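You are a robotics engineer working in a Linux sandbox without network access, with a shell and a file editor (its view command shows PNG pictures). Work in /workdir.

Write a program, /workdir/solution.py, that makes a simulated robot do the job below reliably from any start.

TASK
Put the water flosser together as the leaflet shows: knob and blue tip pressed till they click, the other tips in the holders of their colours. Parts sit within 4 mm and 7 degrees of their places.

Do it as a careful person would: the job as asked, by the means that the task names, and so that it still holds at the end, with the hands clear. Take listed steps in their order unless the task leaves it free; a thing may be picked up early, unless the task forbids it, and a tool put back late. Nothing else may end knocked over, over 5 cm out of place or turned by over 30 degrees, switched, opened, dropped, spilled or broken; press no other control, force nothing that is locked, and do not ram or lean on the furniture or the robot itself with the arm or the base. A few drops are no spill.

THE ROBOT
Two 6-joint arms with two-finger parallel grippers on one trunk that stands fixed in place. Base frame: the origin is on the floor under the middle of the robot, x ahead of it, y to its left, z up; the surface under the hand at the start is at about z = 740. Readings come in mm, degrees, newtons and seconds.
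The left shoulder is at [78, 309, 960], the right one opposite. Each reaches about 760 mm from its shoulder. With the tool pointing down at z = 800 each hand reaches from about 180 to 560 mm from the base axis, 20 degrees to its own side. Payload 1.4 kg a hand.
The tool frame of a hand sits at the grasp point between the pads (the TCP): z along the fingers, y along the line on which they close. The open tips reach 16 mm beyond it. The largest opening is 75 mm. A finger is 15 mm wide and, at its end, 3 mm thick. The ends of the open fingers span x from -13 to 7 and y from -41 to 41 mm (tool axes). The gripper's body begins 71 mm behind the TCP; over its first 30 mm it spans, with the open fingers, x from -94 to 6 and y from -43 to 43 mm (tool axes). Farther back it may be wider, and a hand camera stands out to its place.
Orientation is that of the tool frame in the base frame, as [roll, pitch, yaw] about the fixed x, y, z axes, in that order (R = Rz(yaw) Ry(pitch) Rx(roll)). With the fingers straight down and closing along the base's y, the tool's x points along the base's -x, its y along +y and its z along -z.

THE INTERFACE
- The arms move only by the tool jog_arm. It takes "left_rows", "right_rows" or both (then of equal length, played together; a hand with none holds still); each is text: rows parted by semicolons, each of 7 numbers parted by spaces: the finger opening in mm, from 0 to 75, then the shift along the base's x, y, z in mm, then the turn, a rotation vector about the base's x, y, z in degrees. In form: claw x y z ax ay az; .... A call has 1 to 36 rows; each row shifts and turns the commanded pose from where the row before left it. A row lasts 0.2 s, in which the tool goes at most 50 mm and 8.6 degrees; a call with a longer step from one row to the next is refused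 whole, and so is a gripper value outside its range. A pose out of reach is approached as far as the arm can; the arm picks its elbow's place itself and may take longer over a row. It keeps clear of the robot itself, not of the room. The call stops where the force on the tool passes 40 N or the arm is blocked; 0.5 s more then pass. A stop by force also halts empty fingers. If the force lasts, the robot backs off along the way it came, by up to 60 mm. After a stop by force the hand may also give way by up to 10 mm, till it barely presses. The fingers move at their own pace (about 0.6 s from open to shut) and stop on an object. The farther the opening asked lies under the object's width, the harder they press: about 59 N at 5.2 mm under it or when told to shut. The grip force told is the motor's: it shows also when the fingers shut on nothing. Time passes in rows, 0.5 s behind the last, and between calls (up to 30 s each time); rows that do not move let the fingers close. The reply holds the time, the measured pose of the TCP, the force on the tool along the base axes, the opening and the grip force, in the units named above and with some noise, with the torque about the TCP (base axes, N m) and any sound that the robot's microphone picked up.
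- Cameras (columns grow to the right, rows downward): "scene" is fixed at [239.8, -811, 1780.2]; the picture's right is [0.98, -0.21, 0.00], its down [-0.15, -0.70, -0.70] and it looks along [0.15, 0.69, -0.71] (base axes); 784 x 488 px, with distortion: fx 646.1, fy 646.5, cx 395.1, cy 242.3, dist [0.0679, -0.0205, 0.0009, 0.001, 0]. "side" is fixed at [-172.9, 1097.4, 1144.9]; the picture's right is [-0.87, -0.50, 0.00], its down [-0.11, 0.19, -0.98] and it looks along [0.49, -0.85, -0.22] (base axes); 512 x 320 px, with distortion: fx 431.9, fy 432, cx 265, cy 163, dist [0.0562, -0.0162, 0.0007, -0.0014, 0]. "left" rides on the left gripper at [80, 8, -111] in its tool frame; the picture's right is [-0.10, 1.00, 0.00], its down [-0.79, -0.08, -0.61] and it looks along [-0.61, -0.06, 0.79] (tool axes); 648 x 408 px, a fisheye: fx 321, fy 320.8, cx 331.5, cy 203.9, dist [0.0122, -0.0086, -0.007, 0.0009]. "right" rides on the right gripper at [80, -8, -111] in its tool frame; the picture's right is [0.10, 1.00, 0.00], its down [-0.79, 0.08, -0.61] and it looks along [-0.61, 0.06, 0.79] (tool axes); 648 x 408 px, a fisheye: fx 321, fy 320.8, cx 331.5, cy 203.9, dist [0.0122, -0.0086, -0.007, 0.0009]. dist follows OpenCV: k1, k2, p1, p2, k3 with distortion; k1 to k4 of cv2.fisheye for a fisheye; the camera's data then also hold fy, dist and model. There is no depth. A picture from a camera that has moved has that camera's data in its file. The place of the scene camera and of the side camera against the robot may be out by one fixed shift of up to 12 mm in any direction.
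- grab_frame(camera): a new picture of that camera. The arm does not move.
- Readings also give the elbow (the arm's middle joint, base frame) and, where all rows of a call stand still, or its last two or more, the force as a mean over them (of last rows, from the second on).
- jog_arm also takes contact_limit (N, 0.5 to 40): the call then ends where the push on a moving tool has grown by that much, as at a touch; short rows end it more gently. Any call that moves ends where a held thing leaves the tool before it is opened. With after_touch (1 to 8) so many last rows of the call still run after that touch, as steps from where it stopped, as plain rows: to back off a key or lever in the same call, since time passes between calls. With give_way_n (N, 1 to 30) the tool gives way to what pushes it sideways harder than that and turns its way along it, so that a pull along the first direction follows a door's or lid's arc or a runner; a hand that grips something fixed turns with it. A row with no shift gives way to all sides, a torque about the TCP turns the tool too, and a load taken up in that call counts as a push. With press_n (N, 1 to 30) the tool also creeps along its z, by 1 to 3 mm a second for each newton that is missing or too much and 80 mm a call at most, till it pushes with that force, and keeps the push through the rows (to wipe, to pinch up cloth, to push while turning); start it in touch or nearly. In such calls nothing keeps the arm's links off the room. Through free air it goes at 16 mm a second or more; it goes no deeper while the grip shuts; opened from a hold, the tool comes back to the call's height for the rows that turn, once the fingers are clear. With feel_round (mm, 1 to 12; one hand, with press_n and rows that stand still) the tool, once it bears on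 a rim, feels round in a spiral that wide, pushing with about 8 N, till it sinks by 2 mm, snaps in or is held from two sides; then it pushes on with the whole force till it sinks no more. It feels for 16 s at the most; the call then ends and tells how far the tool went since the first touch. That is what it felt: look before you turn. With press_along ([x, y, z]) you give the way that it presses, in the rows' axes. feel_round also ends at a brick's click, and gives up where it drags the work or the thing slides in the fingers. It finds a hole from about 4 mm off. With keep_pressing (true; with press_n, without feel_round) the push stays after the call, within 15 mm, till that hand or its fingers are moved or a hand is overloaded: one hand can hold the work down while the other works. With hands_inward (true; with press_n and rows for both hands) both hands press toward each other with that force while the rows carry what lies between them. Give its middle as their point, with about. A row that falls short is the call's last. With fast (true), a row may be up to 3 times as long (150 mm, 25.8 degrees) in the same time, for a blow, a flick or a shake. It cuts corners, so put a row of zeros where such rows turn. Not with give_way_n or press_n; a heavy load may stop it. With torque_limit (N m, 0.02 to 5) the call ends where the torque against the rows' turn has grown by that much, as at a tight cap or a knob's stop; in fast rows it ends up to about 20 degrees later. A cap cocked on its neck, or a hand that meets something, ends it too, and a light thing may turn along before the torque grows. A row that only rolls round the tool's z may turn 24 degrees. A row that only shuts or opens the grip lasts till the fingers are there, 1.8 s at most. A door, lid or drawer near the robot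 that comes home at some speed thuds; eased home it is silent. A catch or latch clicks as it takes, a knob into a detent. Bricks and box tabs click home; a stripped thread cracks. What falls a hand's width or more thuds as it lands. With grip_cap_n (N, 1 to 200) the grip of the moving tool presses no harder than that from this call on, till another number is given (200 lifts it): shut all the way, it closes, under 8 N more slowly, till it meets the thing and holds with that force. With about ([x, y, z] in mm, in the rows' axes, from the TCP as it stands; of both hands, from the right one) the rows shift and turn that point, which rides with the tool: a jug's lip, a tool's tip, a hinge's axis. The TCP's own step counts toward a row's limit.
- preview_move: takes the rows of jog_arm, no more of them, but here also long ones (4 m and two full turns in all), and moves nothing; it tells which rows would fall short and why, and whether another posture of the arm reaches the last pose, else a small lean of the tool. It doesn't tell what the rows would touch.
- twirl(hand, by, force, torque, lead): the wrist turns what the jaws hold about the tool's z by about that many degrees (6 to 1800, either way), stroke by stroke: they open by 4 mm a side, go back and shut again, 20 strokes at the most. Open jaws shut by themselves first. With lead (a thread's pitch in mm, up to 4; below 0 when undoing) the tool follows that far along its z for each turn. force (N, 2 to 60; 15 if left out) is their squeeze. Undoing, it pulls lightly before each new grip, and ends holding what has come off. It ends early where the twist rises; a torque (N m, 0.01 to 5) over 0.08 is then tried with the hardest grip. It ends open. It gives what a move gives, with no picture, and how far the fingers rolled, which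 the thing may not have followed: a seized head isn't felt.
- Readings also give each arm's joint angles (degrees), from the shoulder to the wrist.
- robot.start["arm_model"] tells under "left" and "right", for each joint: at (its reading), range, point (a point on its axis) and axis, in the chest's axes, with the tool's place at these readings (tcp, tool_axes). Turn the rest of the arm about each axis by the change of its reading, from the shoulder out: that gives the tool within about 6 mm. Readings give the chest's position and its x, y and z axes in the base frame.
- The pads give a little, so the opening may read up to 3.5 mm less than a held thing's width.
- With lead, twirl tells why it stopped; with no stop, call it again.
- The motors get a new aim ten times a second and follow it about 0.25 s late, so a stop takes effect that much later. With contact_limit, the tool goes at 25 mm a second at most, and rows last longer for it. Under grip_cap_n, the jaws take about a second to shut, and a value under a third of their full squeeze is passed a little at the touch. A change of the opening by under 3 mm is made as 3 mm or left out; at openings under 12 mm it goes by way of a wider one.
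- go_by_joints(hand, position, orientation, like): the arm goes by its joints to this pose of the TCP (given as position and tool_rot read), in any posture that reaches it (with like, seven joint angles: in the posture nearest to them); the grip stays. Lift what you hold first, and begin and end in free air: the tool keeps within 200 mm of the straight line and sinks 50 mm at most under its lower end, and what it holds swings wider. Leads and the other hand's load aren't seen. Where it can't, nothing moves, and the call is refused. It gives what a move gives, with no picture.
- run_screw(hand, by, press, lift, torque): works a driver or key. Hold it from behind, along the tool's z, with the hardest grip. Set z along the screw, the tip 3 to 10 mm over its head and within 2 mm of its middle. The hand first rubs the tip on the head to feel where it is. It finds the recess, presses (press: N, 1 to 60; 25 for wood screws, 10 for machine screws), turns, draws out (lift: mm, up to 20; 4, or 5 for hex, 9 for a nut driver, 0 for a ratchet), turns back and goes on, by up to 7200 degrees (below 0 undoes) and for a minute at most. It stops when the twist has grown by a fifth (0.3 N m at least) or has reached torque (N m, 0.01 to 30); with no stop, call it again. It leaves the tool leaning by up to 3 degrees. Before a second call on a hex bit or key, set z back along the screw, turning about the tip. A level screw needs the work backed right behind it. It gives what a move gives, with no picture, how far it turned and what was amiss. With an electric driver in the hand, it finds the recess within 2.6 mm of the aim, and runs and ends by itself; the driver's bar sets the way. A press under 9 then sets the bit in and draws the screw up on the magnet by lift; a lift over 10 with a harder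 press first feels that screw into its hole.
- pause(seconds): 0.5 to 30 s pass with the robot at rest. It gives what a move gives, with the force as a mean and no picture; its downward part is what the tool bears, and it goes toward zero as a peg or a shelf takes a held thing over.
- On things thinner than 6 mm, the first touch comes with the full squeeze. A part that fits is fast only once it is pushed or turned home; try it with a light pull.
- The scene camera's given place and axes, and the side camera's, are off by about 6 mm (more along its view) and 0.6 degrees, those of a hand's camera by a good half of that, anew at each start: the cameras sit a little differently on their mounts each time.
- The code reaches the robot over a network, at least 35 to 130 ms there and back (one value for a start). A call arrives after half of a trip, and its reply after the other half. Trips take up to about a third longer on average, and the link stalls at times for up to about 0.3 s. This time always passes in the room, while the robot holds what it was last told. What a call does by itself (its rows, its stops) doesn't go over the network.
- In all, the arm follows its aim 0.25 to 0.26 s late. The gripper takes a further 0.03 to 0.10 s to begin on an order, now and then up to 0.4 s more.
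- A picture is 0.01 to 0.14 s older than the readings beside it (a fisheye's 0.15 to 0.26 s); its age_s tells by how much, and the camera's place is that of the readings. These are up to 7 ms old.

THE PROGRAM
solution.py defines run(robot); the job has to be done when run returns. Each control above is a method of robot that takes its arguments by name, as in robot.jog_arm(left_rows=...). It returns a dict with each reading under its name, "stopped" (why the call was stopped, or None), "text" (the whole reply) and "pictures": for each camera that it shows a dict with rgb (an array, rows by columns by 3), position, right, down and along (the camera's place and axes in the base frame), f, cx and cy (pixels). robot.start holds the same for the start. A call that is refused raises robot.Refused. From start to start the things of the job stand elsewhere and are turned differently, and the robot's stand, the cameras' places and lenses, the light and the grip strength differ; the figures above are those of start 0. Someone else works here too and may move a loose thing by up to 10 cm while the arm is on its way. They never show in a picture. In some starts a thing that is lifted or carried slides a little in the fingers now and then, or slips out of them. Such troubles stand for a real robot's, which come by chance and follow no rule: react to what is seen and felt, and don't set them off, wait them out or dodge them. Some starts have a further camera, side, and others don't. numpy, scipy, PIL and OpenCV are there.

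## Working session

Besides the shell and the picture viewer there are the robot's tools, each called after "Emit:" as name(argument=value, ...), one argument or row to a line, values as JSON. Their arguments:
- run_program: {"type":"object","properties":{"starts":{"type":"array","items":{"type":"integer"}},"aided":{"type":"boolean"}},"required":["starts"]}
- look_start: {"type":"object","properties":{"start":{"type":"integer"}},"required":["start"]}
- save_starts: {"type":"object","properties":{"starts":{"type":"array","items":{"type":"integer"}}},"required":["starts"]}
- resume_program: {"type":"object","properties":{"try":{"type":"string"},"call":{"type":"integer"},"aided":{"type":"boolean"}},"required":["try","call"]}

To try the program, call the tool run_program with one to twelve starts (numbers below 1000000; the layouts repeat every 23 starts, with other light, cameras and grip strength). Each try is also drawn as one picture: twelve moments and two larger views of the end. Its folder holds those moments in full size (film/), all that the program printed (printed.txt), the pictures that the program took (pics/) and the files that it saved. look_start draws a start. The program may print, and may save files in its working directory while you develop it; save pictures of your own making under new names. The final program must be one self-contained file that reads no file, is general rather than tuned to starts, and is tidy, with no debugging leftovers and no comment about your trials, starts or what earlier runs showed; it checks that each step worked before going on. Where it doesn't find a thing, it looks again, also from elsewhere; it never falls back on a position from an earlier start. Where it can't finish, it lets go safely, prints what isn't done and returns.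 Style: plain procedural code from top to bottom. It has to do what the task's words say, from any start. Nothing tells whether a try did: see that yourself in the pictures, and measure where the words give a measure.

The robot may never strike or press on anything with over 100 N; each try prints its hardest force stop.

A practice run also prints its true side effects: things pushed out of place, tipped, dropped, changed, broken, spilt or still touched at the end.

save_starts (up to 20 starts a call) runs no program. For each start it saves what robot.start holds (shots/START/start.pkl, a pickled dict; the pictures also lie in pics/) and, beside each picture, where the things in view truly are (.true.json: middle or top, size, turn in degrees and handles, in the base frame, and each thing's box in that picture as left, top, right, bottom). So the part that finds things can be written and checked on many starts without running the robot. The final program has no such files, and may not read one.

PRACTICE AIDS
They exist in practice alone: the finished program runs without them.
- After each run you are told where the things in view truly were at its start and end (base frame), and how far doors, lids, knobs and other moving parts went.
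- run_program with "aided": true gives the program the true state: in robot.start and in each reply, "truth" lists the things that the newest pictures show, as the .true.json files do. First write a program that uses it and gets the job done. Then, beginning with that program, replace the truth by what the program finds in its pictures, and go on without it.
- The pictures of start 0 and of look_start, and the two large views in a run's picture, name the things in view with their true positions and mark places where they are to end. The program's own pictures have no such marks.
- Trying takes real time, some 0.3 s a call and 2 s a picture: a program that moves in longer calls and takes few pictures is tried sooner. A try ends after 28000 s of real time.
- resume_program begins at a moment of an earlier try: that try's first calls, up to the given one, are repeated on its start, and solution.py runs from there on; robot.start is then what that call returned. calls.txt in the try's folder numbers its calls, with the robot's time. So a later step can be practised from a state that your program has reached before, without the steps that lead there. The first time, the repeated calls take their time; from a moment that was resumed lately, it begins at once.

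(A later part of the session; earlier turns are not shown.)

```bash
cd /workdir && cat src/c_plan.py
```

```text
# ---------------------------------------------------------------- room to move

SLAB = brick(None, 700, 855, 290, 900, x=40)      # what the arms stand on, with the margin that the robot keeps
FAR = 60.0


def distance_to(solid, points):
    d = np.abs(points - solid['middle']) - solid['half']
    if solid['round']:
        across = length(points[..., :2] - solid['middle'][:2])
        wall = across - solid['half'][0]
        d = np.stack([np.maximum(wall, solid['bore'] - across) if solid['bore'] else wall, d[..., 2]], -1)
    return length(np.maximum(d, 0)) + np.minimum(d.max(-1), 0)


def gaps(balls, frames):
    """For each set of balls its least distance to the table, to the robot's slab and to each of these things."""
    out = [(balls[..., 2] - balls[..., 3]).min(-1) - TABLE,
           (distance_to(SLAB, balls[..., :3]) - balls[..., 3]).min(-1)]
    for name, T in frames.items():
        local = apply(inv(T), balls[..., :3])
        low = np.min([solid['middle'] - solid['half'] for solid in SOLIDS[name]], 0)
        high = np.max([solid['middle'] + solid['half'] for solid in SOLIDS[name]], 0)
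        near = np.maximum(low - local, local - high).max(-1) < FAR + balls[..., 3]
        gap = np.full(near.shape, FAR)
        gap[near] = np.min([distance_to(solid, local[near]) for solid in SOLIDS[name]], 0) - balls[near][:, 3]
        out.append(gap.min(-1))
    return np.minimum(np.stack(out, -1), FAR)


def part_balls(name):
    """Balls that cover a round part."""
    balls = []
    for solid in SOLIDS[name]:
        radius, half = solid['half'][0], solid['half'][2]
        size = max(min(radius, half, 12), 3)
        heights = solid['middle'][2] + np.linspace(-1, 1, int(2 * half / size) + 1) * max(half - size, 0)
        for a in np.arange(0, 6.28, .785) if radius > size + 1 else [0]:
            ring = max(radius - size, 0)
            x, y = solid['middle'][:2] + ring * np.array([np.cos(a), np.sin(a)])
            balls.append(ball_grid([x], [y], heights, size))
    return np.vstack(balls)


def other_than(hand):
    return HANDS[1 - HANDS.index(hand)]


def strain(q):
    """Cost of a posture: infinite beyond the joints' limits, high near them."""
    spare = np.minimum(q - JOINT_LOW, JOINT_HIGH - q)
    cost = 3 * (ramp(spare, 22, 0) ** 2).sum(-1) + (q[..., 4] / 45) ** 2 + .4 * (q[..., 5] / 90) ** 2
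    return np.where((spare > 0).all(-1), cost, np.inf)


def path_room(hand, path, width):
    """Least distance from everything at each posture, for the arm and what it holds."""
    frames, load = true_links(hand, path), held_by(hand)
    balls = body_balls(frames, width)
    if load:
        balls = np.concatenate([balls, placed(frames[-1] @ rest[load], part_balls(load))], -2)
    other = body_balls(true_links(other_than(hand)), opening[other_than(hand)])[2 * len(FINGER)::2]
    apart = length(balls[:, ::2, None, :3] - other[:, :3]) - balls[:, ::2, None, 3] - other[:, 3] - 30
    others = {name: T for name, T in known().items() if not rides(name, hand)}
    return np.minimum(gaps(balls, others).min(-1), apart.min((1, 2)))


def route(hand, goal, width):
    """Waypoints in joint space that keep well clear, or as clear as the two ends allow; None if there are none."""
    detours = [np.zeros(6)] + [size * np.array(way) for size in (7, 15, 26, 40)
                               for way in ((0, -1, 0, .6, 0, 0), (0, -1.3, .8, .4, 0, 0))]
    first, last = (np.clip(q + detours, np.minimum(JOINT_LOW, q), np.maximum(JOINT_HIGH, q)) for q in (read[hand], goal))
    best, least = None, np.inf
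    for i, j in sorted(itertools.product(range(len(detours)), repeat=2), key=sum):
        corners = [read[hand], first[i], last[j], goal]
        path = np.vstack([np.linspace(a, b, int(np.abs((b - a) * [1, 1, 1, .6, .5, .3]).max() / 2) + 2)
                          for a, b in zip(corners, corners[1:])])
        room = path_room(hand, path, width)
        gone = np.r_[0, np.cumsum(length(np.diff(true_links(hand, path)[-1][:, :3, 3], axis=0)))]
        wanted = np.minimum(30, np.minimum(room[0] + .25 * gone, room[-1] + .25 * (gone[-1] - gone)) - 2)
        lack = (wanted - room).max()
        if lack < least and room[-1] > 0 and room.min() > min(8, room[0] - 2, room[-1] - 2):
            best, least = corners[1:], lack
        if least <= 0:
            break
    return best


# ---------------------------------------------------------------- grips

# Where the fingers may take each part: the height of their lowest corner, the width there, the squeeze, a cost.
HOLDS = {'knob': [(4, 26, 200, 0)], 'lid': [(14, 15, 200, 0)], 'base': [(50, 40, 200, 0)],
         'tank': [(55, 58, 25, 0), (75, 58, 25, .5)], 'wand': [(62, 30, 200, 0), (82, 30, 200, .5)],
         **{tip: [(18, 14, 200, 0), (42, 4.5, 200, 1.5)] for tip in TIPS}}
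TILTS = (-15, 0, 10, 20, 30, 40, 50, 60, 70, 90)
FALLEN_TILTS = (-150, -140, -125, -110, -90, -70, -55, -40, 10, 25, 40, 50, 60, 70, 80, 90, 110, 125, 140, 150)
SPINS = np.arange(0, 360, 12)
BACK = 70.0
tried = []      # hands and tool poses that haven't yet put the present part in its place


def grip_frame(height, tilt):
    """The tool in a part's frame, leaning by tilt, with the part's axis well inside the pads."""
    across, up = 13 * np.cos(tilt * RAD), 13 * np.sin(tilt * RAD)      # from one corner of the finger's end to the other
    corner = 5.5 - max(0, across) if tilt > -20 else -5.5 - min(0, across)
    return shift(corner, 0, height - min(0, up)) @ turn('y', 180 - tilt) @ shift(-6, 0, -16)


def open_width(width):
    return min(75, width + 15)


def rate(hand, tools, width, frames, rise):
    """Cost of each tool pose for taking or leaving a part: there, backed off along the fingers, and risen."""
    cost = np.zeros(len(tools))
    for T in (T for user, T in tried if user == hand):
        cost += 2.5 * ramp(length(tools[:, :3, 3] - T[:3, 3]) + length(tools[:, :3, 2] - T[:3, 2]) / RAD, 40, 12)
    moves = [(shift(), shift(), 1), (shift(), shift(z=-BACK / 3), .3), (shift(), shift(z=-BACK), .3),
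             (shift(z=rise), shift(), .3)]
    postures = [joints_to(hand, before @ tools @ after) for before, after, _ in moves]
    for q, (_, _, weight) in zip(postures, moves):
        cost += weight * strain(q)
    for q, (_, _, weight) in zip(postures, moves):
        fit_for_it = np.isfinite(cost)
        if fit_for_it.any():
            gap = gaps(body_balls(true_links(hand, q[fit_for_it]), width), frames)
            cost[fit_for_it] += np.where(gap.min(-1) > 1, weight * 3 * (ramp(gap, 14, 1) ** 2).sum(-1), np.inf)
    return cost


def grips_of(name, tilts=TILTS):
    """Tool frames in the part's frame, by kind of grip and by spin about its axis, and a cost for each kind."""
    kinds = list(itertools.product(HOLDS[name], tilts))
    grips = np.array([turn('z', SPINS) @ grip_frame(hold[0], tilt) for hold, tilt in kinds])
    return grips, np.array([hold[3] + min(((tilt - 22) / 28) ** 2, 6) for hold, tilt in kinds])


def grip_costs(hand, name, tools, frames):
    return np.concatenate([rate(hand, group.reshape(-1, 4, 4), open_width(hold[1]), frames, 40) for hold, group
                           in zip(HOLDS[name], np.split(tools, len(HOLDS[name])))]).reshape(tools.shape[:2])


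def ways_to_leave(name, goal):
    """Turns and slight leans that the held part may have at the goal, and what each costs."""
    hand, tool = parent[name], inv(rest[name])
    leans = np.array([nudge(np.r_[0, 0, 0, angle * tool[:3, 1]]) for angle in (0, -5, 5)])
    attitudes = (turn('z', np.arange(0, 360, 6)) @ leans[:, None]).reshape(-1, 4, 4)
    others = {other: T for other, T in known().items() if not rides(other, name)}
    costs = rate(hand, goal @ attitudes @ tool, open_width(grasp[hand] + 1), others, 40)
    return attitudes, costs + np.repeat([0, 4, 4], 60)


def softness(hand, tools):
    """Cost of the arm's give under a downward push at each tool pose."""
    joints = links(FOOT[hand], joints_for(FOOT[hand], tools))
    give = sum(length((tools - joints[i])[..., :2, 3]) ** 2 / STIFFNESS[i] / 1000 for i in (1, 2, 3))
    return 1.2 * np.fmax(0, give - 4.3)


def plan_transfer(name, start, goal, frames):
    """The cheapest hand and grip with which the part can be taken at the start and left at the goal."""
    tilts = FALLEN_TILTS if fallen(start) or fallen(goal) else TILTS
    grips, liking = grips_of(name, tilts)
    others = {other: T for other, T in frames.items() if not rides(other, name)}
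    best = dict(cost=np.inf)
    for hand in HANDS:
        taking = grip_costs(hand, name, start @ grips, {**frames, name: start})
        if np.isfinite(taking).any():
            leaving = grip_costs(hand, name, goal @ grips, others) + (name in CLICKING) * softness(hand, goal @ grips)
            costs = taking.min(1) + leaving.min(1) + liking
            kind = costs.argmin()
            if costs[kind] < best['cost']:
                best = dict(cost=costs[kind], hand=hand, grip=grips[kind, taking[kind].argmin()],
                            hold=HOLDS[name][kind // len(tilts)])
    return best


# ---------------------------------------------------------------- where the base should stand

FLOOR_PLAN = np.mgrid[300:701:20, -300:401:20, -180:180:10].astype(float)     # x, y and yaw of the base
BASE_RIM = np.vstack([ball_grid(np.linspace(-84, 84, 9), [-52, 52], [14], 12),
                      ball_grid([-84, 84], np.linspace(-31, 31, 4), [14], 12)])
front = []      # the least x at which a thing was found standing, up to which the table is sure to reach


def standing_at(spots):
    return shift(spots[..., 0], spots[..., 1], TABLE) @ turn('z', spots[..., 2])


def frames_with(base):
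    """The frames of all things, were the base moved there with what it carries."""
    return {name: base @ inv(pose('base')) @ T if rides(name, 'base') else T for name, T in known().items()}


def elbow_room(spots):
    """How far the base would be from the other things at each spot."""
    others = {name: T for name, T in known().items() if not rides(name, 'base')}
    return gaps(placed(standing_at(spots), BASE_RIM), others)[..., 1:].min(-1)


def outlook(base, names):
    """Cost of putting these parts on one after another, were the base standing there."""
    frames, total = frames_with(base), 0
    for name in names:
        goal = frames[PLACES[name][0]] @ PLACES[name][1]
        cost = min(plan_transfer(name, frames[name], goal, frames)['cost'], 20)
        total += cost + 2 * max(0, cost - 5.5)
        frames[name] = goal
    return total


def spot_of(T):
    return np.array([T[0, 3], T[1, 3], yaw_of(T)])


def apart(spots, spot):
    """How far the base's ends go from one spot to the other."""
    return np.hypot(length(spots[..., :2] - spot[:2]), 2 * wrap(spots[..., 2] - spot[2]))


def base_ways(count):
    """Clear ways over the table to a few spots at which the base is near and turns its holders to the robot."""
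    spots, here = np.moveaxis(FLOOR_PLAN, 0, -1), spot_of(pose('base'))
    x, y, yaw = FLOOR_PLAN
    room = np.array([elbow_room(row) for row in spots])
    toll = np.where((room > 14) & (x > min(front[0] + 30, here[0] - 10)), 1 + 4 * ramp(room, 40, 14), np.inf)
    toll[[0, -1]] = toll[:, [0, -1]] = np.inf
    cost = np.where(apart(spots, here) < 30, toll + apart(spots, here) / 20, np.inf)
    steps = list(itertools.product((-1, 1), range(3)))
    for _ in range(80):
        cost = np.minimum(cost, toll + np.min([np.roll(cost, way, axis) for way, axis in steps], 0))
    merit = ((x - 460) / 50) ** 2 + ((y - 60) / 70) ** 2 + (wrap(yaw + 85) / 35) ** 2 + 2 * ramp(room, 60, 20) + cost / 25
    ways = []
    while len(ways) < count and np.isfinite(merit.min()):
        cells = [np.unravel_index(merit.argmin(), merit.shape)]
        merit[apart(spots, spots[cells[0]]) < 70] = np.inf
        while apart(spots[cells[-1]], here) >= 30:
            around = [tuple((cells[-1] + way * np.eye(3, dtype=int)[axis]) % cost.shape) for way, axis in steps]
            cells.append(min(around, key=lambda cell: cost[cell]))
        ways.append(np.array([spots[cell] for cell in cells[::-1]]))
    return ways


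def plan_stroke(way):
    """A hand and a grip on the cup with which the base can be drawn straight to a spot far along the way."""
    here, (grips, liking) = spot_of(pose('base')), grips_of('base')
    grips = shift(*CUP) @ grips
    for spot in way[::-2]:
        move = np.r_[spot[:2] - here[:2], wrap(spot[2] - here[2])]
        spots = here + np.linspace(0, 1, 17)[:, None] * move
        room = elbow_room(spots)
        if apart(spot, here) > 25 and abs(move[2]) < 125 and room.min() > min(18, room[0] - 2, room[-1] - 2):
            path = standing_at(spots)
            costs = np.array([np.max([grip_costs(hand, 'base', T @ grips, frames_with(T)) for T in path[::4]], 0)
                              for hand in HANDS]) + liking[:, None]
            hand, kind, angle = np.unravel_index(costs.argmin(), costs.shape)
            if costs.min() < 9:
                return dict(cost=costs.min(), hand=HANDS[hand], grip=grips[kind, angle], hold=HOLDS['base'][0], path=path)
    return None


def plan_drag(names):
    """The next stroke towards a spot at which these parts go on much more easily; None if there is no need or no way."""
    now = outlook(pose('base'), names)
    if now > 3.7 * len(names) + 2:
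        ways = base_ways(4)
        costs = [outlook(standing_at(way[-1]), names) for way in ways]
        for i in np.argsort(costs):
            stroke = plan_stroke(ways[i]) if costs[i] < now - 4 else None
            if stroke:
                return stroke
    return None


# ---------------------------------------------------------------- a place on the table

def free_spots(name, count):
    """Frames on the table, well apart, that have room round them and are easy to reach."""
    spots = np.mgrid[front[0]:front[0] + 241:30, -300:301:30, 0:1].reshape(3, -1).T
    others = {other: T for other, T in known().items() if not rides(other, name)}
    room = gaps(placed(standing_at(spots), ball_grid([0], [0], [20], 60)), others)[:, 1:].min(-1)
    merit, out = length(spots - [440, pose(name)[1, 3] / 3, 0]) + 8 * (FAR - room), []
    for _ in range(count):
        spot = spots[merit.argmin()]
        merit[length(spots - spot) < 70] = np.inf
        out.append(standing_at(spot))
    return out


def plan_relay(name):
    """A transfer of the part, held or not, to a free spot on the table from which it can go on to its place.

    A part that is upside down can't be turned a full quarter; it is left to tip over the rest of the way."""
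    middle, short = shift(*middle_of(name)), 15 * (lean_of(pose(name)) > 135)
    stances = [] if name in TIPS else [shift()]
    if name in TIPS or name != 'lid' and fallen(pose(name)):
        stances += list(turn('z', np.arange(0, 360, 45)) @ SEARCHES[name][0][1][0] @ inv(middle))
    best = dict(cost=np.inf, total=np.inf)
    for spot, stance in itertools.product(free_spots(name, 8 if len(stances) == 1 else 3), stances):
        goal = shift(z=short / 10) @ spot @ stance @ middle @ turn('y', short) @ inv(middle)
        if parent[name] in HANDS:
            plan = dict(cost=ways_to_leave(name, goal)[1].min())
        else:
            plan = plan_transfer(name, pose(name), goal, known())
        if plan['cost'] < best['total']:
            total = plan['cost'] + min(40, plan_transfer(name, spot @ stance, place_of(name), known())['cost'])
            best = dict(plan, total=total, goal=goal) if total < best['total'] else best
    return best
```

```bash
cd /workdir && sed -n 1,300p src/b_vision.py
```

```text
# ---------------------------------------------------------------- pictures

COLOURS = ('dark', 'white', 'steel', 'wood', 'teal') + TIPS
FURNISHINGS = ('base', 'block', 'leaflet')
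PICTURE_NOISE = np.diag(np.square([.1, .1, .1, .15, .15, .15]))
FINGERTIP = np.array([6.5, 1.2, 16])
table_tone = {}     # camera -> the table's colour in its last picture that showed enough of it


def project(picture, points):
    x, y, z = np.moveaxis(points, -1, 0)
    k = picture['dist']
    if picture['model'] == 'fisheye':
        r = np.hypot(x, y) + 1e-9
        t = np.minimum(np.arctan2(r, z), 1.5)
        s = t * t
        gain = t * (1 + s * (k[0] + s * (k[1] + s * (k[2] + s * k[3])))) / r
        a, b = x * gain, y * gain
    else:
        x, y = x / np.maximum(z, 1), y / np.maximum(z, 1)
        s = np.minimum(x * x + y * y, 1.5)
        gain = 1 + s * (k[0] + s * (k[1] + s * k[4]))
        a = x * gain + 2 * k[2] * x * y + k[3] * (s + 2 * x * x)
        b = y * gain + 2 * k[3] * x * y + k[2] * (s + 2 * y * y)
    return np.stack([picture['cx'] + picture['f'] * a, picture['cy'] + picture['fy'] * b], -1)


def sample(image, pixels):
    flat = pixels.reshape(-1, 2).astype(np.float32)
    grid = np.pad(flat, ((0, 1024 - len(flat) % 1024), (0, 0))).reshape(-1, 1024, 2)
    values = cv2.remap(image, grid, None, cv2.INTER_LINEAR).reshape((-1,) + image.shape[2:])
    return values[:len(flat)].reshape(pixels.shape[:-1] + image.shape[2:])


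def shade(view, colour, pixels):
    """How well the pixels match the colour; colour is an index into COLOURS, or an array of them."""
    height, width = view['rgb'].shape[:2]
    row = np.clip(pixels[..., 1], 0, height - 1) + height * np.asarray(colour)
    return sample(view['colours'], np.stack([np.clip(pixels[..., 0], 0, width - 1), row], -1))


def pixels_of(view, points):
    return project(view['picture'], apply(inv(pose(view['node'])), points))


def make_view(picture, camera):
    """Soft colour maps, measured against the table's own colour, and a mask of what the robot leaves free."""
    rgb = picture['rgb'].astype(np.float32)
    view = dict(picture=picture, hand=camera, node=camera if camera == 'scene' else camera + ' camera',
                rgb=cv2.GaussianBlur(rgb, (0, 0), .6), seen={})
    log = np.log(cv2.GaussianBlur(rgb, (0, 0), .7) + 10)
    tones = np.dstack([log[..., 0] - log[..., 1], log[..., 2] - log[..., 1], log.mean(2)])
    free = cv2.erode((cv2.blur(rgb.max(2), (9, 9)) > 0).astype(np.float32), np.ones((9, 9)), borderValue=0)
    for hand in HANDS:
        balls = placed(inv(pose(view['node'])), body_balls(true_links(hand), opening[hand]))
        for ball in balls[(balls[:, 2] > 50) & (hand != camera)]:
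            centre, *rim = project(picture, ball[:3] + ball[3] * np.eye(3, k=-1))
            cv2.circle(free, centre.astype(int).tolist(), int(length(rim - centre).max()) + 2, 0, -1)
    spots = np.mgrid[340:760:12, -450:500:12, TABLE:TABLE + 1].reshape(3, -1).T
    spots = pixels_of(view, spots[~hidden(view, spots, known(*missing))])
    table = sample(tones, spots[sample(free, spots) > .9])
    table = table[table[:, 2] > 4]
    if len(table) > 60:
        middling = np.abs(table[:, 2] - np.sort(table[:, 2])[len(table) // 2]) < .3
        table_tone[camera] = np.median(table[middling], 0)
    u, v, light = np.moveaxis(tones - table_tone.get(camera, np.median(tones, (0, 1))), 2, 0)
    grey = ramp(np.abs(u - .04), .14, .08) * ramp(np.abs(v + .05), .2, .12)
    maps = dict(dark=ramp(light, -.7, -1), steel=np.clip(1.5 - 3 * light, 0, 5),
                white=grey * np.clip(2.5 * light + 6 * (u - v), 0, 2),
                wood=ramp(u, .1, .18) * ramp(-v, .2, .32) * ramp(u + .4 * v, -.08, 0),
                teal=ramp(-u, .04, .1) * ramp(v - .55 * u, -.03, .03) * ramp(v + .3 * u, .2, .1),
                blue=ramp(v - .2 * u, .15, .3) * ramp(u, .25, .1) * ramp(light, -.1, -.3),
                green=ramp(-v, .15, .3) * ramp(u + .1 * v, -.03, -.15),
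                yellow=ramp(-v, .4, .6) * ramp(u, .03, .12) * ramp(u + .4 * v, .03, -.05),
                pink=ramp(u, .15, .3) * ramp(v + .3 * u, -.1, 0))
    shaded_teal = cv2.GaussianBlur(u, (0, 0), 1.5) < -.13
    black = ((maps['dark'] > .5) & (np.hypot(u, v) < .33) & ~shaded_teal).astype(np.uint8)
    _, patches, stats, _ = cv2.connectedComponentsWithStats(cv2.morphologyEx(black, cv2.MORPH_OPEN, np.ones((3, 3))))
    black = (patches > 0) & (stats[patches, cv2.CC_STAT_AREA] > 900)
    view['free'] = free * (1 - cv2.dilate(black.astype(np.float32), np.ones((5, 5))))
    view['colours'] = np.vstack([maps[colour] for colour in COLOURS]).astype(np.float32)
    return view


def round_outline(solid, eye, step):
    """Points, tangents and outward directions of a round solid's edges, about its middle."""
    radius, _, half = solid['half']
    far, bearing = np.hypot(*eye[:2]), np.arctan2(eye[1], eye[0])
    up, pieces = np.array([0, 0, 1.0]), []
    rims = [(radius, half, eye[2] < half, 1, 1), (radius, -half, eye[2] > -half, 1, -1)]
    if solid['bore']:
        rims += [(solid['bore'], half, True, -1, 1), (solid['bore'], -half, False, -1, 0)]
    for r, z, near, outward, upward in rims if radius > 2.5 else ():
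        span = np.arccos(min(1, r / far))
        span = span if near else np.pi - span
        count = int(2 * span * r / step) + 2
        a = bearing + (0 if near else np.pi) + span * np.linspace(-1, 1, 2 * count + 1)[1::2]
        e = np.c_[np.cos(a), np.sin(a), 0 * a]
        pieces.append((r * e + z * up, np.cross(up, e), outward * e + upward * up))
    for side in (-1, 1) if far > radius else ():
        a = bearing + side * np.arccos(radius / far)
        e = np.array([np.cos(a), np.sin(a), 0])
        count = int(2 * half / step * far / length(eye)) + 1
        z = half * np.linspace(-1, 1, 2 * count + 1)[1::2]
        pieces.append((radius * e + np.outer(z, up), np.tile(up, (count, 1)), np.tile(e, (count, 1))))
    return pieces


def brick_outline(solid, eye, step):
    """The same for a brick with rounded edges."""
    fillet, core, pieces = solid['fillet'], solid['half'] - solid['fillet'], []
    for i, a, b, side in itertools.product(range(3), (-1, 1), (-1, 1), (-1, 1)):
        along, signs = np.eye(3)[i], np.roll([0, a, b], i)
        sight = (eye - signs * core) * (1 - along)
        ratio = min(1, fillet / length(sight))
        sight = sight / length(sight)
        e = sight * ratio + side * np.cross(along, sight) * np.sqrt(1 - ratio ** 2)
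        if (e * signs > 0).sum() == 2 and core[i] > 6:
            count = int(core[i] / step) + 1
            s = (core[i] - 5) * np.linspace(-1, 1, 2 * count + 1)[1::2]
            pieces.append((signs * core + fillet * e + np.outer(s, along), np.tile(along, (count, 1)),
                           np.tile(e, (count, 1))))
    return pieces


def hidden_by(solid, eye, points):
    """Whether the solid lies between the eye and the points; all in the frame of its thing."""
    origin, rays = eye - solid['middle'], points - eye
    rays = np.where(np.abs(rays) < 1e-9, 1e-9, rays)
    half = solid['half'] - (.1 if solid['round'] else .3 + .4 * solid['fillet'])
    a, b = (-half - origin) / rays, (half - origin) / rays
    enter = np.maximum(np.minimum(a, b).max(1), 0)
    leave = np.minimum(np.maximum(a, b).min(1), 1 - .7 / length(rays))
    if not solid['round']:
        return enter < leave
    nearest = np.clip(-(rays[:, :2] @ origin[:2]) / (rays[:, :2] ** 2).sum(1), enter, leave)
    first, least, last = (length(origin[:2] + t[:, None] * rays[:, :2]) for t in (enter, nearest, leave))
    return (enter < leave) & (least < half[0] - .1) & (np.maximum(first, last) > solid['bore'] + .2)


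def hidden(view, points, frames, colour=None):
    """Whether any of these things (or only their solids of one colour) hides the points."""
    eye, out = pose(view['node'])[:3, 3], np.zeros(len(points), bool)
    for name, T in frames.items():
        back = inv(T)
        local_eye, local = apply(back, eye), apply(back, points)
        for solid in SOLIDS[name]:
            if solid['colour'] and colour in (None, solid['colour']):
                out |= hidden_by(solid, local_eye, local)
    return out


def misleading(view, name, T, eye, points, solids):
    """Which of the thing's edges are easily mistaken, by points just inside them."""
    if name == 'wand' and parent.get(name) == 'base':
        return solids == 2      # the gap between it and its cup would pass for its ring
    out = np.zeros(len(points), bool)
    if name == 'knob' and 0 < eye[2] < 16 + .55 * length(eye[:2]) < 110:
        out |= points[:, 2] > 13        # seen flat, its top mirrors the room
    if name == 'knob' and parent.get(name) in HANDS:
        out |= hidden(view, apply(T, 2 * points - eye), known(name), 'teal')    # the rings behind it have its colour
    return out


def outline(view, name, T):
    """The edges that the thing would show at T, in its own frame."""
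    eye = apply(inv(T), pose(view['node'])[:3, 3])
    step = max(1, 3 * length(eye) / view['picture']['f'])
    pieces = []
    for i, solid in enumerate(SOLIDS[name]):
        edges = round_outline if solid['round'] else brick_outline
        for points, along, outward in edges(solid, eye - solid['middle'], step) if solid['colour'] else []:
            tags = np.tile([i, COLOURS.index(solid['colour'])], (len(points), 1))
            pieces.append((points + solid['middle'], along, outward, tags))
    points, along, outward, tags = (np.concatenate(part) for part in zip(*pieces))
    across = np.cross(along, points - eye)
    across *= (np.sign((across * outward).sum(1)) / length(across))[:, None]
    facing = ~hidden(view, apply(T, points), {} if name == 'tank' else {name: T})
    facing &= ~misleading(view, name, T, eye, points - 2 * across, tags[:, 0])
    shown = facing & ~hidden(view, apply(T, points), known(name, *missing))
    return dict(points=points[shown], along=along[shown], across=across[shown],
                solid=tags[shown, 0], colour=tags[shown, 1], whole=facing.sum())


def contrast(view, edges, T, moves, gap):
    """How much more of their colour lies inside the edges than outside, for each move of the thing."""
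    pick = slice(None, None, len(edges['points']) // 120 + 1)
    points, across = edges['points'][pick], edges['across'][pick]
    inner, outer = (pixels_of(view, apply(T, points + s * gap * across) + moves[:, None]) for s in (-1, 1))
    steps = shade(view, edges['colour'][pick], inner) - shade(view, edges['colour'][pick], outer)
    free = sample(view['free'], outer)
    return (steps * free).sum(1) / np.maximum(free.sum(1), .6 * len(points) + 1)


def seek(view, colour, pixels, normals, reach):
    """Distance along each normal to the edge at which its colour ends, and whether there is one."""
    s = np.arange(-int(2 * reach) - 7, int(2 * reach) + 8) / 2
    line = pixels[:, None] + s[:, None] * normals[:, None]
    match, rgb, rows = shade(view, colour[:, None], line), sample(view['rgb'], line), np.arange(len(line))
    drop = (match[:, 1:-11] + match[:, 3:-9] - match[:, 9:-3] - match[:, 11:-1]) / 2
    drop *= np.exp(-.35 * (s[6:-6] / reach) ** 2)
    i = drop.argmax(1) + 6
    slope = np.einsum('nsc,nc->ns', rgb[:, :-2] - rgb[:, 2:], rgb[rows, i - 4] - rgb[rows, i + 4])
    peak = slope[rows[:, None], i[:, None] + np.arange(-4, 3)].argmax(1)
    j = i - 4 + peak
    before, top, after = slope[rows, j - 1], slope[rows, j], slope[rows, j + 1]
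    offset = s[j + 1] + .25 * (before - after) / np.minimum(before - 2 * top + after, -1e-6)
    offset = np.where((peak > 0) & (peak < 6), offset, s[i])
    free = sample(view['free'], pixels + offset[:, None] * normals)
    return offset, (drop.max(1) > .35) & (free > .5)


def linearise(view, T, points, normals):
    """How far the points' pixels go along their normals for each part of a twist of their frame."""
    pixels = pixels_of(view, apply(T, points[:, None] + .01 * np.vstack([np.zeros(3), np.eye(3)])))
    gradient = np.einsum('nkc,nc->nk', pixels[:, 1:] - pixels[:, :1], normals) / .01
    return np.c_[gradient, np.cross(points, gradient) * RAD]


def fit(view, name, T, prior, twist, reaches):
    """Draws the thing's outline onto the picture's edges, starting from T moved by the twist."""
    count = len(SOLIDS[name])
    scale = view['picture']['f'] / length(T[:3, 3] - pose(view['node'])[:3, 3])
    noise = np.hypot(.3, [solid['blur'] * scale / 2 for solid in SOLIDS[name]])
    weight = np.diag(np.r_[np.zeros(6), noise ** -2])
    weight[:6, :6] = np.linalg.inv(prior)
    state = np.r_[twist, np.zeros(count)]
    for n, reach in enumerate(reaches):
        now = T @ nudge(state[:6])
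        if n in (0, 2):
            edges = outline(view, name, now)
        points = edges['points']
        pixels = pixels_of(view, apply(now, points))
        tangents = pixels_of(view, apply(now, points + .1 * edges['along'])) - pixels
        normals = tangents[:, ::-1] * [1, -1] / (length(tangents)[:, None] + 1e-12)
        outward = pixels_of(view, apply(now, points + .1 * edges['across'])) - pixels
        normals *= np.sign((outward * normals).sum(1))[:, None]
        offset, found = seek(view, edges['colour'], pixels, normals, reach)
        J = np.c_[linearise(view, now, points, normals), np.eye(count)[edges['solid']]]
        target = offset + J[:, :6] @ state[:6]
        share = found * np.minimum(1, 14 / (np.bincount(edges['solid'], found, count) + 1))[edges['solid']]
        sigma = np.maximum(noise[edges['solid']], reach / 8)
        for _ in range(4):
            w = share / (sigma ** 2 + ((target - J @ state) / 2.2) ** 2)
            posterior = np.linalg.inv(weight + J.T @ (w[:, None] * J))
            state = posterior @ (J.T @ (w * target))
    agree = found & (np.abs(target - J @ state) < 3.3 * sigma)
    due = agree | (sample(view['free'], pixels) > .5)
    inside = shade(view, edges['colour'], pixels - 1.5 * normals) > .4
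    blends = inside & (shade(view, edges['colour'], pixels + 2 * normals) > .4)
    faint = (edges['colour'] < COLOURS.index('wood')) | (name == 'tank')
    against = (due & ~agree & ~blends) * np.where(faint, .4, 1)
    return dict(twist=state[:6], posterior=posterior[:6, :6], agree=agree.sum(), due=due.sum(), total=len(points),
                support=agree.sum() / max(1, agree.sum() + against.sum()),
                share=agree.sum() / max(1, due.sum(), .7 * edges['whole']),
                surprise=np.sqrt(state[:6] @ weight[:6, :6] @ state[:6]))


def middle_of(name):
    return np.mean([solid['middle'] for solid in SOLIDS[name] if solid['colour']], 0)


def match(view, name, T, prior):
    """The best fit of a thing that is near T, by a search across the line of sight where the doubt is wide."""
    middle = middle_of(name)
    sight = middle - apply(inv(T), pose(view['node'])[:3, 3])
    pixel = length(sight) / view['picture']['f']
    plane = np.linalg.svd(sight[None])[2][1:]
    A = plane @ adjoint(shift(*-middle))[:3]
    spread = A @ prior @ A.T
    doubt = np.sqrt(np.linalg.eigvalsh(spread)[1]) / pixel
    if doubt < 1.3:
        return dict(fit(view, name, T, prior, np.zeros(6), (4, 3, 2)), doubt=doubt)
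    span = min(3.5 * doubt, 60)
    steps = np.mgrid[-1:1:41j, -1:1:41j].reshape(2, -1).T * span * pixel
    scores = contrast(view, outline(view, name, T), T, steps @ plane @ T[:3, :3].T, max(1.5, span / 16) * pixel)
    best = steps[np.argmax(scores - .01 * (steps @ np.linalg.inv(spread) * steps).sum(1))]
    reaches = (10, 7, 5, 3, 2) if name in FURNISHINGS else (5, 4, 3, 2)
    return dict(fit(view, name, T, prior, prior @ A.T @ np.linalg.solve(spread, best), reaches), doubt=doubt)


def upset(name):
    """How far the thing may have moved unseen, and along and about which axes."""
    T = pose(name)
    if parent[name] in HANDS:
        tool = pose(parent[name])
        return [1.5, .3, 3.5, 1, 4, 2], shift(*tool[:3, 3]) @ turn('z', np.arctan2(-tool[0, 1], tool[1, 1]) / RAD)
    if parent[name] is None:
        return [8, 8, .3, .3, .3, 6], shift(*T[:3, 3])
    return [1, 1, 1.5, 2, 2, .1], shift(*T[:3, 3])


def absent(view, name, edges):
    """Whether much of the thing would lie in plain view, apart from all others, and yet its colour doesn't show."""
    points = apply(pose(name), edges['points'] - 1.5 * edges['across'])
    axes, plain = pose(view['node'])[:3, :2].T, np.ones(len(points), bool)
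    for aside in 4 * np.vstack([np.zeros(3), axes, -axes]):
        plain &= sample(view['free'], pixels_of(view, points + aside)) > .5
```

```bash
cd /workdir && sed -n 300,600p src/b_vision.py
```

```text
        plain &= sample(view['free'], pixels_of(view, points + aside)) > .5
        plain &= ~hidden(view, points + aside, known(name))
    telling = plain & (edges['colour'] >= COLOURS.index('wood'))
    tinted = telling & (shade(view, edges['colour'], pixels_of(view, points)) > .4)
    return plain.sum() > max(14, .45 * len(points)) and tinted.sum() <= .2 * telling.sum()


def sharpness(view, name, T):
    """The share of the thing's outline at T along which the picture has an edge, of whatever colours."""
    edges = outline(view, name, T)
    inner, outer = (pixels_of(view, apply(T, edges['points'] + s * edges['across'])) for s in (-.7, .7))
    steps = length(np.log((sample(view['rgb'], inner) + 10) / (sample(view['rgb'], outer) + 10)))
    free = sample(view['free'], outer)
    return ramp(steps, .08, .25) @ free / (free.sum() + 1)


def slipped(view, name):
    """Among the frames in the hand to which a held part may have slid and swung, the one that suits the picture."""
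    tool, options = pose(parent[name]), []
    down = tool[:3, 1] * tool[2, 1] - [0, 0, 1]
    moves = np.outer(np.arange(-10, 42), down)
    for angle in (0,) if name in ('knob', 'lid', 'base') else range(-12, 13, 3):
        T = tool @ shift(z=8) @ turn('y', angle) @ shift(z=-8) @ rest[name]
        scores = contrast(view, outline(view, name, T), T, moves, 1) - .001 * length(moves) - .003 * abs(angle)
        options.append((scores.max(), inv(tool) @ shift(*moves[scores.argmax()]) @ T))
    return max(options, key=lambda option: option[0])[1]


def measure(view, name):
    """Fits the thing near where the filter has it. A small part's distance is trusted less than its bearing."""
    T, H, noise = pose(name), relative(name, view['node']), PICTURE_NOISE.copy()
    if name not in FURNISHINGS:
        sight = middle_of(name) - apply(inv(T), pose(view['node'])[:3, 3])
        noise[:3, :3] += np.outer(sight, sight) * (.03 if parent[name] == view['hand'] else .01) ** 2
    prior = H @ cov @ H.T + noise
    return dict(match(view, name, T, prior), H=H, prior=prior)


def measure_moved(view, name, first):
    """Supposes that the thing has moved a little, and keeps that if it fits better than the first measure."""
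    before, unmoved = copy.deepcopy(FILTER), pose(name) @ nudge(first['twist'])
    if parent[name] in HANDS:
        rest[name] = slipped(view, name)
    loosen(name, *upset(name))
    second = measure(view, name)
    if parent[name] in HANDS:
        needed = .95 * first['agree'] if first['surprise'] > 3.5 else 1.15 * first['agree'] + 4
        gain = sharpness(view, name, pose(name) @ nudge(second['twist'])) - sharpness(view, name, unmoved)
        better = gain > .03 and second['agree'] > needed and second['support'] > .6 and second['share'] > .3
    else:
        better = second['support'] > .75 and second['share'] > .45
    if better and second['support'] > first['support'] - .05 and second['surprise'] < 5:
        return second
    restore(before)
    return first


def track(view, name, lenient=True):
    """Updates the thing from the view. Gives the share of its outline seen; under 0 where it should show and doesn't."""
    edges = outline(view, name, pose(name))
    if (sample(view['free'], pixels_of(view, apply(pose(name), edges['points']))) > .5).sum() < 12:
        return 0
    result = measure(view, name)
    poor = result['support'] < .6 or result['surprise'] > 6
    if parent[name] in HANDS:
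        suspect = parent[name] == view['hand'] and not entered(name)
    else:
        suspect = poor and (parent[name] is None or view['hand'] in HANDS)
    if lenient and suspect:
        result = measure_moved(view, name, result)
    if (result['support'] > .6 and result['agree'] >= max(10, .25 * result['due']) and result['surprise'] < 6
            and result['share'] > min(.35, result['doubt'] / 15)):
        absorb(result['H'], result['prior'], result['twist'], result['posterior'])
        missing.discard(name)
        return result['share']
    if result['support'] < .4 and absent(view, name, edges):
        missing.add(name)
        return -1
    return -.1 * (result['due'] > .4 * edges['whole'])


def track_all(view, lenient=True, first='base'):
    return {name: track(view, name, lenient) for name in sorted(known(), key=lambda name: name != first)}


def register(view):
    """Tracks all things in a hand's view from afar.

    One false match can mislead the rest. So where several don't fit, each is tried first, with the arm in doubt."""
    apart = [name for name in known() if parent[name] is None]
    before = copy.deepcopy(FILTER)
    seen = track_all(view)
    best, top = copy.deepcopy(FILTER), sum(seen[name] for name in apart) + 1
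    if sum(seen[name] < 0 for name in apart) > 1:
        for first in [name for name in apart if seen[name]]:
            restore(before)
            doubt_arm(view['hand'])
            again = track_all(view, False, first)
            score = sum(again[name] for name in apart)
            if score > top:
                best, top, seen = copy.deepcopy(FILTER), score, again
    restore(best)
    return seen


def find_fingertip(view, pixel, axes):
    """How far the finger's dark, wedge-shaped end lies from the pixel, along it and across; None if unclear."""
    grid = np.mgrid[-40:40:.5, -40:40:.5]
    dark = shade(view, COLOURS.index('dark'), pixel + np.moveaxis(grid, 0, -1) @ axes)
    down, across = np.mgrid[-9:5:.5, -8:8.5:.5]
    wedge = ramp(np.minimum(-.4 - down, 2 - .42 * down - np.abs(across)), -1, 1).astype(np.float32)
    misfit = cv2.matchTemplate(dark, wedge, cv2.TM_SQDIFF) / wedge.size
    i, j = np.unravel_index(misfit.argmin(), misfit.shape)
    return grid[:, i, j] - [down[0, 0], across[0, 0]] if misfit[i, j] < .04 else None


def check_fingers(view):
    """Finds the ends of the open fingers in the hand's own picture, which tells how the camera sits."""
    hand, rows, offsets = view['hand'], [], []
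    T, H = pose(hand), relative(hand, view['node'])
    for side in (-1, 1):
        end = (FINGERTIP + [0, opening[hand] / 2, 0]) * [1, side, 1]
        pixel, root = pixels_of(view, apply(T, np.array([end, end - [4, 0, 10]])))
        axes = np.array([pixel - root, (pixel - root)[::-1] * [1, -1]]) / length(pixel - root)
        offsets.append(find_fingertip(view, pixel, axes))
        rows.append(linearise(view, T, np.array([end, end]), axes))
    if any(offset is None for offset in offsets):
        return
    J, offsets, prior = np.vstack(rows), np.concatenate(offsets), H @ cov @ H.T + PICTURE_NOISE
    spread = J @ prior @ J.T + .7 ** 2 * np.eye(4)
    if offsets @ np.linalg.solve(spread, offsets) < 36:
        gain = prior @ J.T @ np.linalg.inv(spread)
        absorb(H, prior, gain @ offsets, prior - gain @ J @ prior)


# How a thing may rest on the table, the yaws to try, the solids by whose colour it is looked for, the grid's step.
STANDING = [(shift(), [0])]
LEANING = [(shift(z=29 * np.sin(lean * RAD)) @ turn('y', lean), range(0, 360, 15)) for lean in (35, 60)]
SEARCHES = {
    'base': ([(shift(), range(0, 360, 8))], (0, 1, 2), 4),
    'block': ([(shift(), range(0, 180, 6))], (0,), 5),
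    'leaflet': ([(LEAFLET_LEAN, range(-114, -65, 4))], (0,), 12),
    'tank': (STANDING + [(shift(z=29) @ turn('y', 90), range(0, 180, 10))] + LEANING, (0,), 4),
    'wand': (STANDING + [(shift(z=15) @ turn('y', 90), range(0, 360, 6))], (0,), 3),
    'lid': (STANDING, (0,), 3),
    'knob': (STANDING + [(shift(z=13) @ turn('y', 90), range(0, 180, 20))], (0,), 3),
    **{tip: ([(shift(z=6.3), [0]), (shift(z=7) @ turn('y', 92), range(0, 360, 5))], (0,), 2) for tip in TIPS},
}


def guesses(view, name, stances, floor):
    """Poses over these points of the floor at which the thing's outline suits the picture, best first."""
    _, anchors, step = SEARCHES[name]
    eye, others, out = pose(view['node'])[:3, 3], known(name, *missing), []
    for (stance, yaws), anchor in itertools.product(stances, anchors):
        solid = SOLIDS[name][anchor]
        spots = floor + [0, 0, apply(stance, solid['middle'])[2]]
        pixels = pixels_of(view, spots)
        spots = spots[shade(view, COLOURS.index(solid['colour']), pixels) * sample(view['free'], pixels) > .5]
        spots = spots[~hidden(view, eye + 2 * (spots - eye), others, solid['colour'])]
        cells = np.unique(spots[:, :2] // (40 * step), axis=0, return_inverse=True)[1].ravel()
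        for cell, yaw in itertools.product(np.unique(cells), yaws):
            group = spots[cells == cell]
            centre = group.mean(0)
            T = shift(*centre) @ turn('z', yaw) @ frame([0, 0, 0], stance[:3, :3]) @ shift(*-solid['middle'])
            edges = outline(view, name, T)
            if len(edges['points']) > 10:
                gap = max(.6 * step, 1.5 * length(centre - eye) / view['picture']['f'])
                scores = contrast(view, edges, T, group - centre, gap)
                out.append((scores.max(), shift(*(group[scores.argmax()] - centre)) @ T))
    return [T for score, T in sorted(out, key=lambda guess: -guess[0]) if score > .15]


def candidates(view, name, anywhere):
    """Carriers, frames and doubts that the thing might have. A part that has been lost may also have fallen."""
    stances, _, step = SEARCHES[name]
    floor = np.mgrid[180:1000:step, -620:620:step, TABLE:TABLE + 1].reshape(3, -1).T
    H = adjoint(inv(shift(500, 0, TABLE))) @ sensitivity(view['node'])
    far, lean = step + np.sqrt(np.trace((H @ cov @ H.T)[:3, :3])), 1.5 if name in TIPS else .2
    if name in rest and not anywhere:
        floor = floor[length(floor[:, :2] - pose(name)[:2, 3]) < 250]
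    out = [(None, T, [far, far, .3, lean, lean, 6]) for T in guesses(view, name, stances[:1], floor)[:4]]
    located = name in PLACES and {name, 'base', PLACES[name][0]} <= set(rest)
    if located and (name in missing or fallen(pose(name))):
        floor[:, 2] += 44 * (np.abs(apply(inv(pose('base')), floor)[:, :2]) < [95, 62]).all(1)
        out += [(None, T, [far, far, 2, 4, 4, 6]) for T in guesses(view, name, stances[name in TIPS:2], floor)[:4]]
        out += [(None, T, [far, far, 3, 9, 9, 9]) for T in guesses(view, name, stances[2:], floor)[:6]]
        if length((pose(name) - place_of(name))[:2, 3]) < 100:
            out.append((*PLACES[name][:2], [1, 1, 2, 2, 2, 1]))
    return out


def shows_colour(view, name, solid):
    """Whether this solid of the part has its colour all over, as far as it is in view."""
    inside = np.mgrid[-.5:1:.5, -.5:1:.5, -.7:.8:.2].reshape(3, -1).T
    points = apply(pose(name), solid['middle'] + solid['half'] * inside)
    pixels = pixels_of(view, points[~hidden(view, points, known(name, *missing))])
    free = sample(view['free'], pixels)
    return (shade(view, COLOURS.index(solid['colour']), pixels) > .4) @ free > .6 * free.sum()


def plausible(view, name):
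    """Whether the part can rest like this. An empty holder looks much like its tip, but for the neck."""
    T, others = pose(name), known(name, *missing)
    room = dict(zip(['table', 'slab', *others], gaps(placed(T, part_balls(name)), others)))
    if fallen(T):
        return shows_colour(view, name, SOLIDS[name][0]) and min(room.values()) > -7
    if name in HOLDERS and room.get('base', FAR) < 3:
        return entered(name) and shows_colour(view, name, SOLIDS[name][1])
    return entered(name) or room.get('base', FAR) > -7


def try_place(views, name, carrier, local, sigma):
    """Supposes the thing there and tells how far the views bear that out; nothing unless the first one does."""
    settle(name, carrier, local, sigma)
    score = track(views[0], name, False)
    if score < .35 or name in PLACES and not plausible(views[0], name):
        return 0
    score += sum(max(-.6, track(view, name, False)) for view in views[1:])
    return score * (.8 if name in PLACES and fallen(local) else 1)


def search(views, name, anywhere):
    """Looks for the thing in the views and takes the place that they bear out best. Tells whether there was one."""
    before = best = copy.deepcopy(FILTER)
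    top = max(.45, sum(view['seen'].get(name, 0) for view in views) + .1)
    for view in views:
        for candidate in candidates(view, name, anywhere):
            score = try_place([view] + [other for other in views if other is not view], name, *candidate)
            if score > top:
                top, best = score, copy.deepcopy(FILTER)
            restore(before)
    restore(best)
    if best is not before:
        missing.discard(name)
    return best is not before


def dark_spot(view, point):
    """How much darker the picture is at about this point than a little way round it."""
    axes, steel = pose(view['node'])[:3, :2].T, COLOURS.index('steel')
    near = point + np.mgrid[-4:5, -4:5].reshape(2, -1).T @ axes
    inner, outer = pixels_of(view, near), pixels_of(view, near[:, None] + 11 * np.vstack([axes, -axes]))
    depth = shade(view, steel, inner) - np.sort(shade(view, steel, outer), 1)[:, 2]
    return (depth * sample(view['free'], outer).min(1)).max()


def check_tank_ends(views):
    """The bottom of a lying tank is the end with the dark valve."""
    ends = apply(pose('tank'), np.array([[0, 0, 3.8], [0, 0, 102.8]]))
    bottom, top = (sum(dark_spot(view, end) for view in views) for end in ends)
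    if top > bottom + .1:
        reframe('tank', shift(z=106.6) @ turn('x', 180))


def knob_evidence(view, T):
    """How well the view bears out a knob near T: by its outline, an even face, and a dark hole in its bottom only."""
    before = copy.deepcopy(FILTER)
    settle('knob', None, T, [5, 5, 1, .3, .3, 4])
    result = measure(view, 'knob')
    restore(before)
    T = T @ nudge(result['twist']) @ shift(*middle_of('knob'))
    eye = apply(inv(T), pose(view['node'])[:3, 3])
    face = T @ turn('z', np.arange(0, 360, 20)) @ shift(z=7.5 * np.sign(eye[2]))
    light = np.log(sample(view['rgb'], pixels_of(view, apply(face, np.outer([1, 8], [1, 0, 0])))).mean(-1) + 10)
    inner, outer = light.T
    hole = ramp(np.median(outer) - inner.min(), .1, .3)
    odd = 1 - ramp(outer.std(), .2, .06) * (hole if eye[2] < 0 else 1 - hole)
    return result['share'] * (1 - .7 * odd * ramp(abs(eye[2]) / length(eye), .15, .4))


def check_lid(views):
    """Tries whether the lid rests with one side on the tank's rim, and keeps that if it fits much better."""
    before, (carrier, local, rim), found = copy.deepcopy(FILTER), PLACES['lid'], []
    for T in [local, *local @ turn('z', np.arange(0, 360, 45)) @ shift(2, 0, rim / 2) @ turn('y', -9)]:
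        settle('lid', carrier, T, [1, 1, .5, 1.5, 1.5, .1])
        fits = [measure(view, 'lid') for view in views]
        found.append((sum(result['agree'] for result in fits), T @ nudge(fits[0]['twist'])))
    restore(before)
    score, T = max(found, key=lambda option: option[0])
    if score > 1.2 * found[0][0] and lean_of(T) > 6:
        settle('lid', carrier, T, [1, 1, 1, 1.5, 1.5, .1])
```

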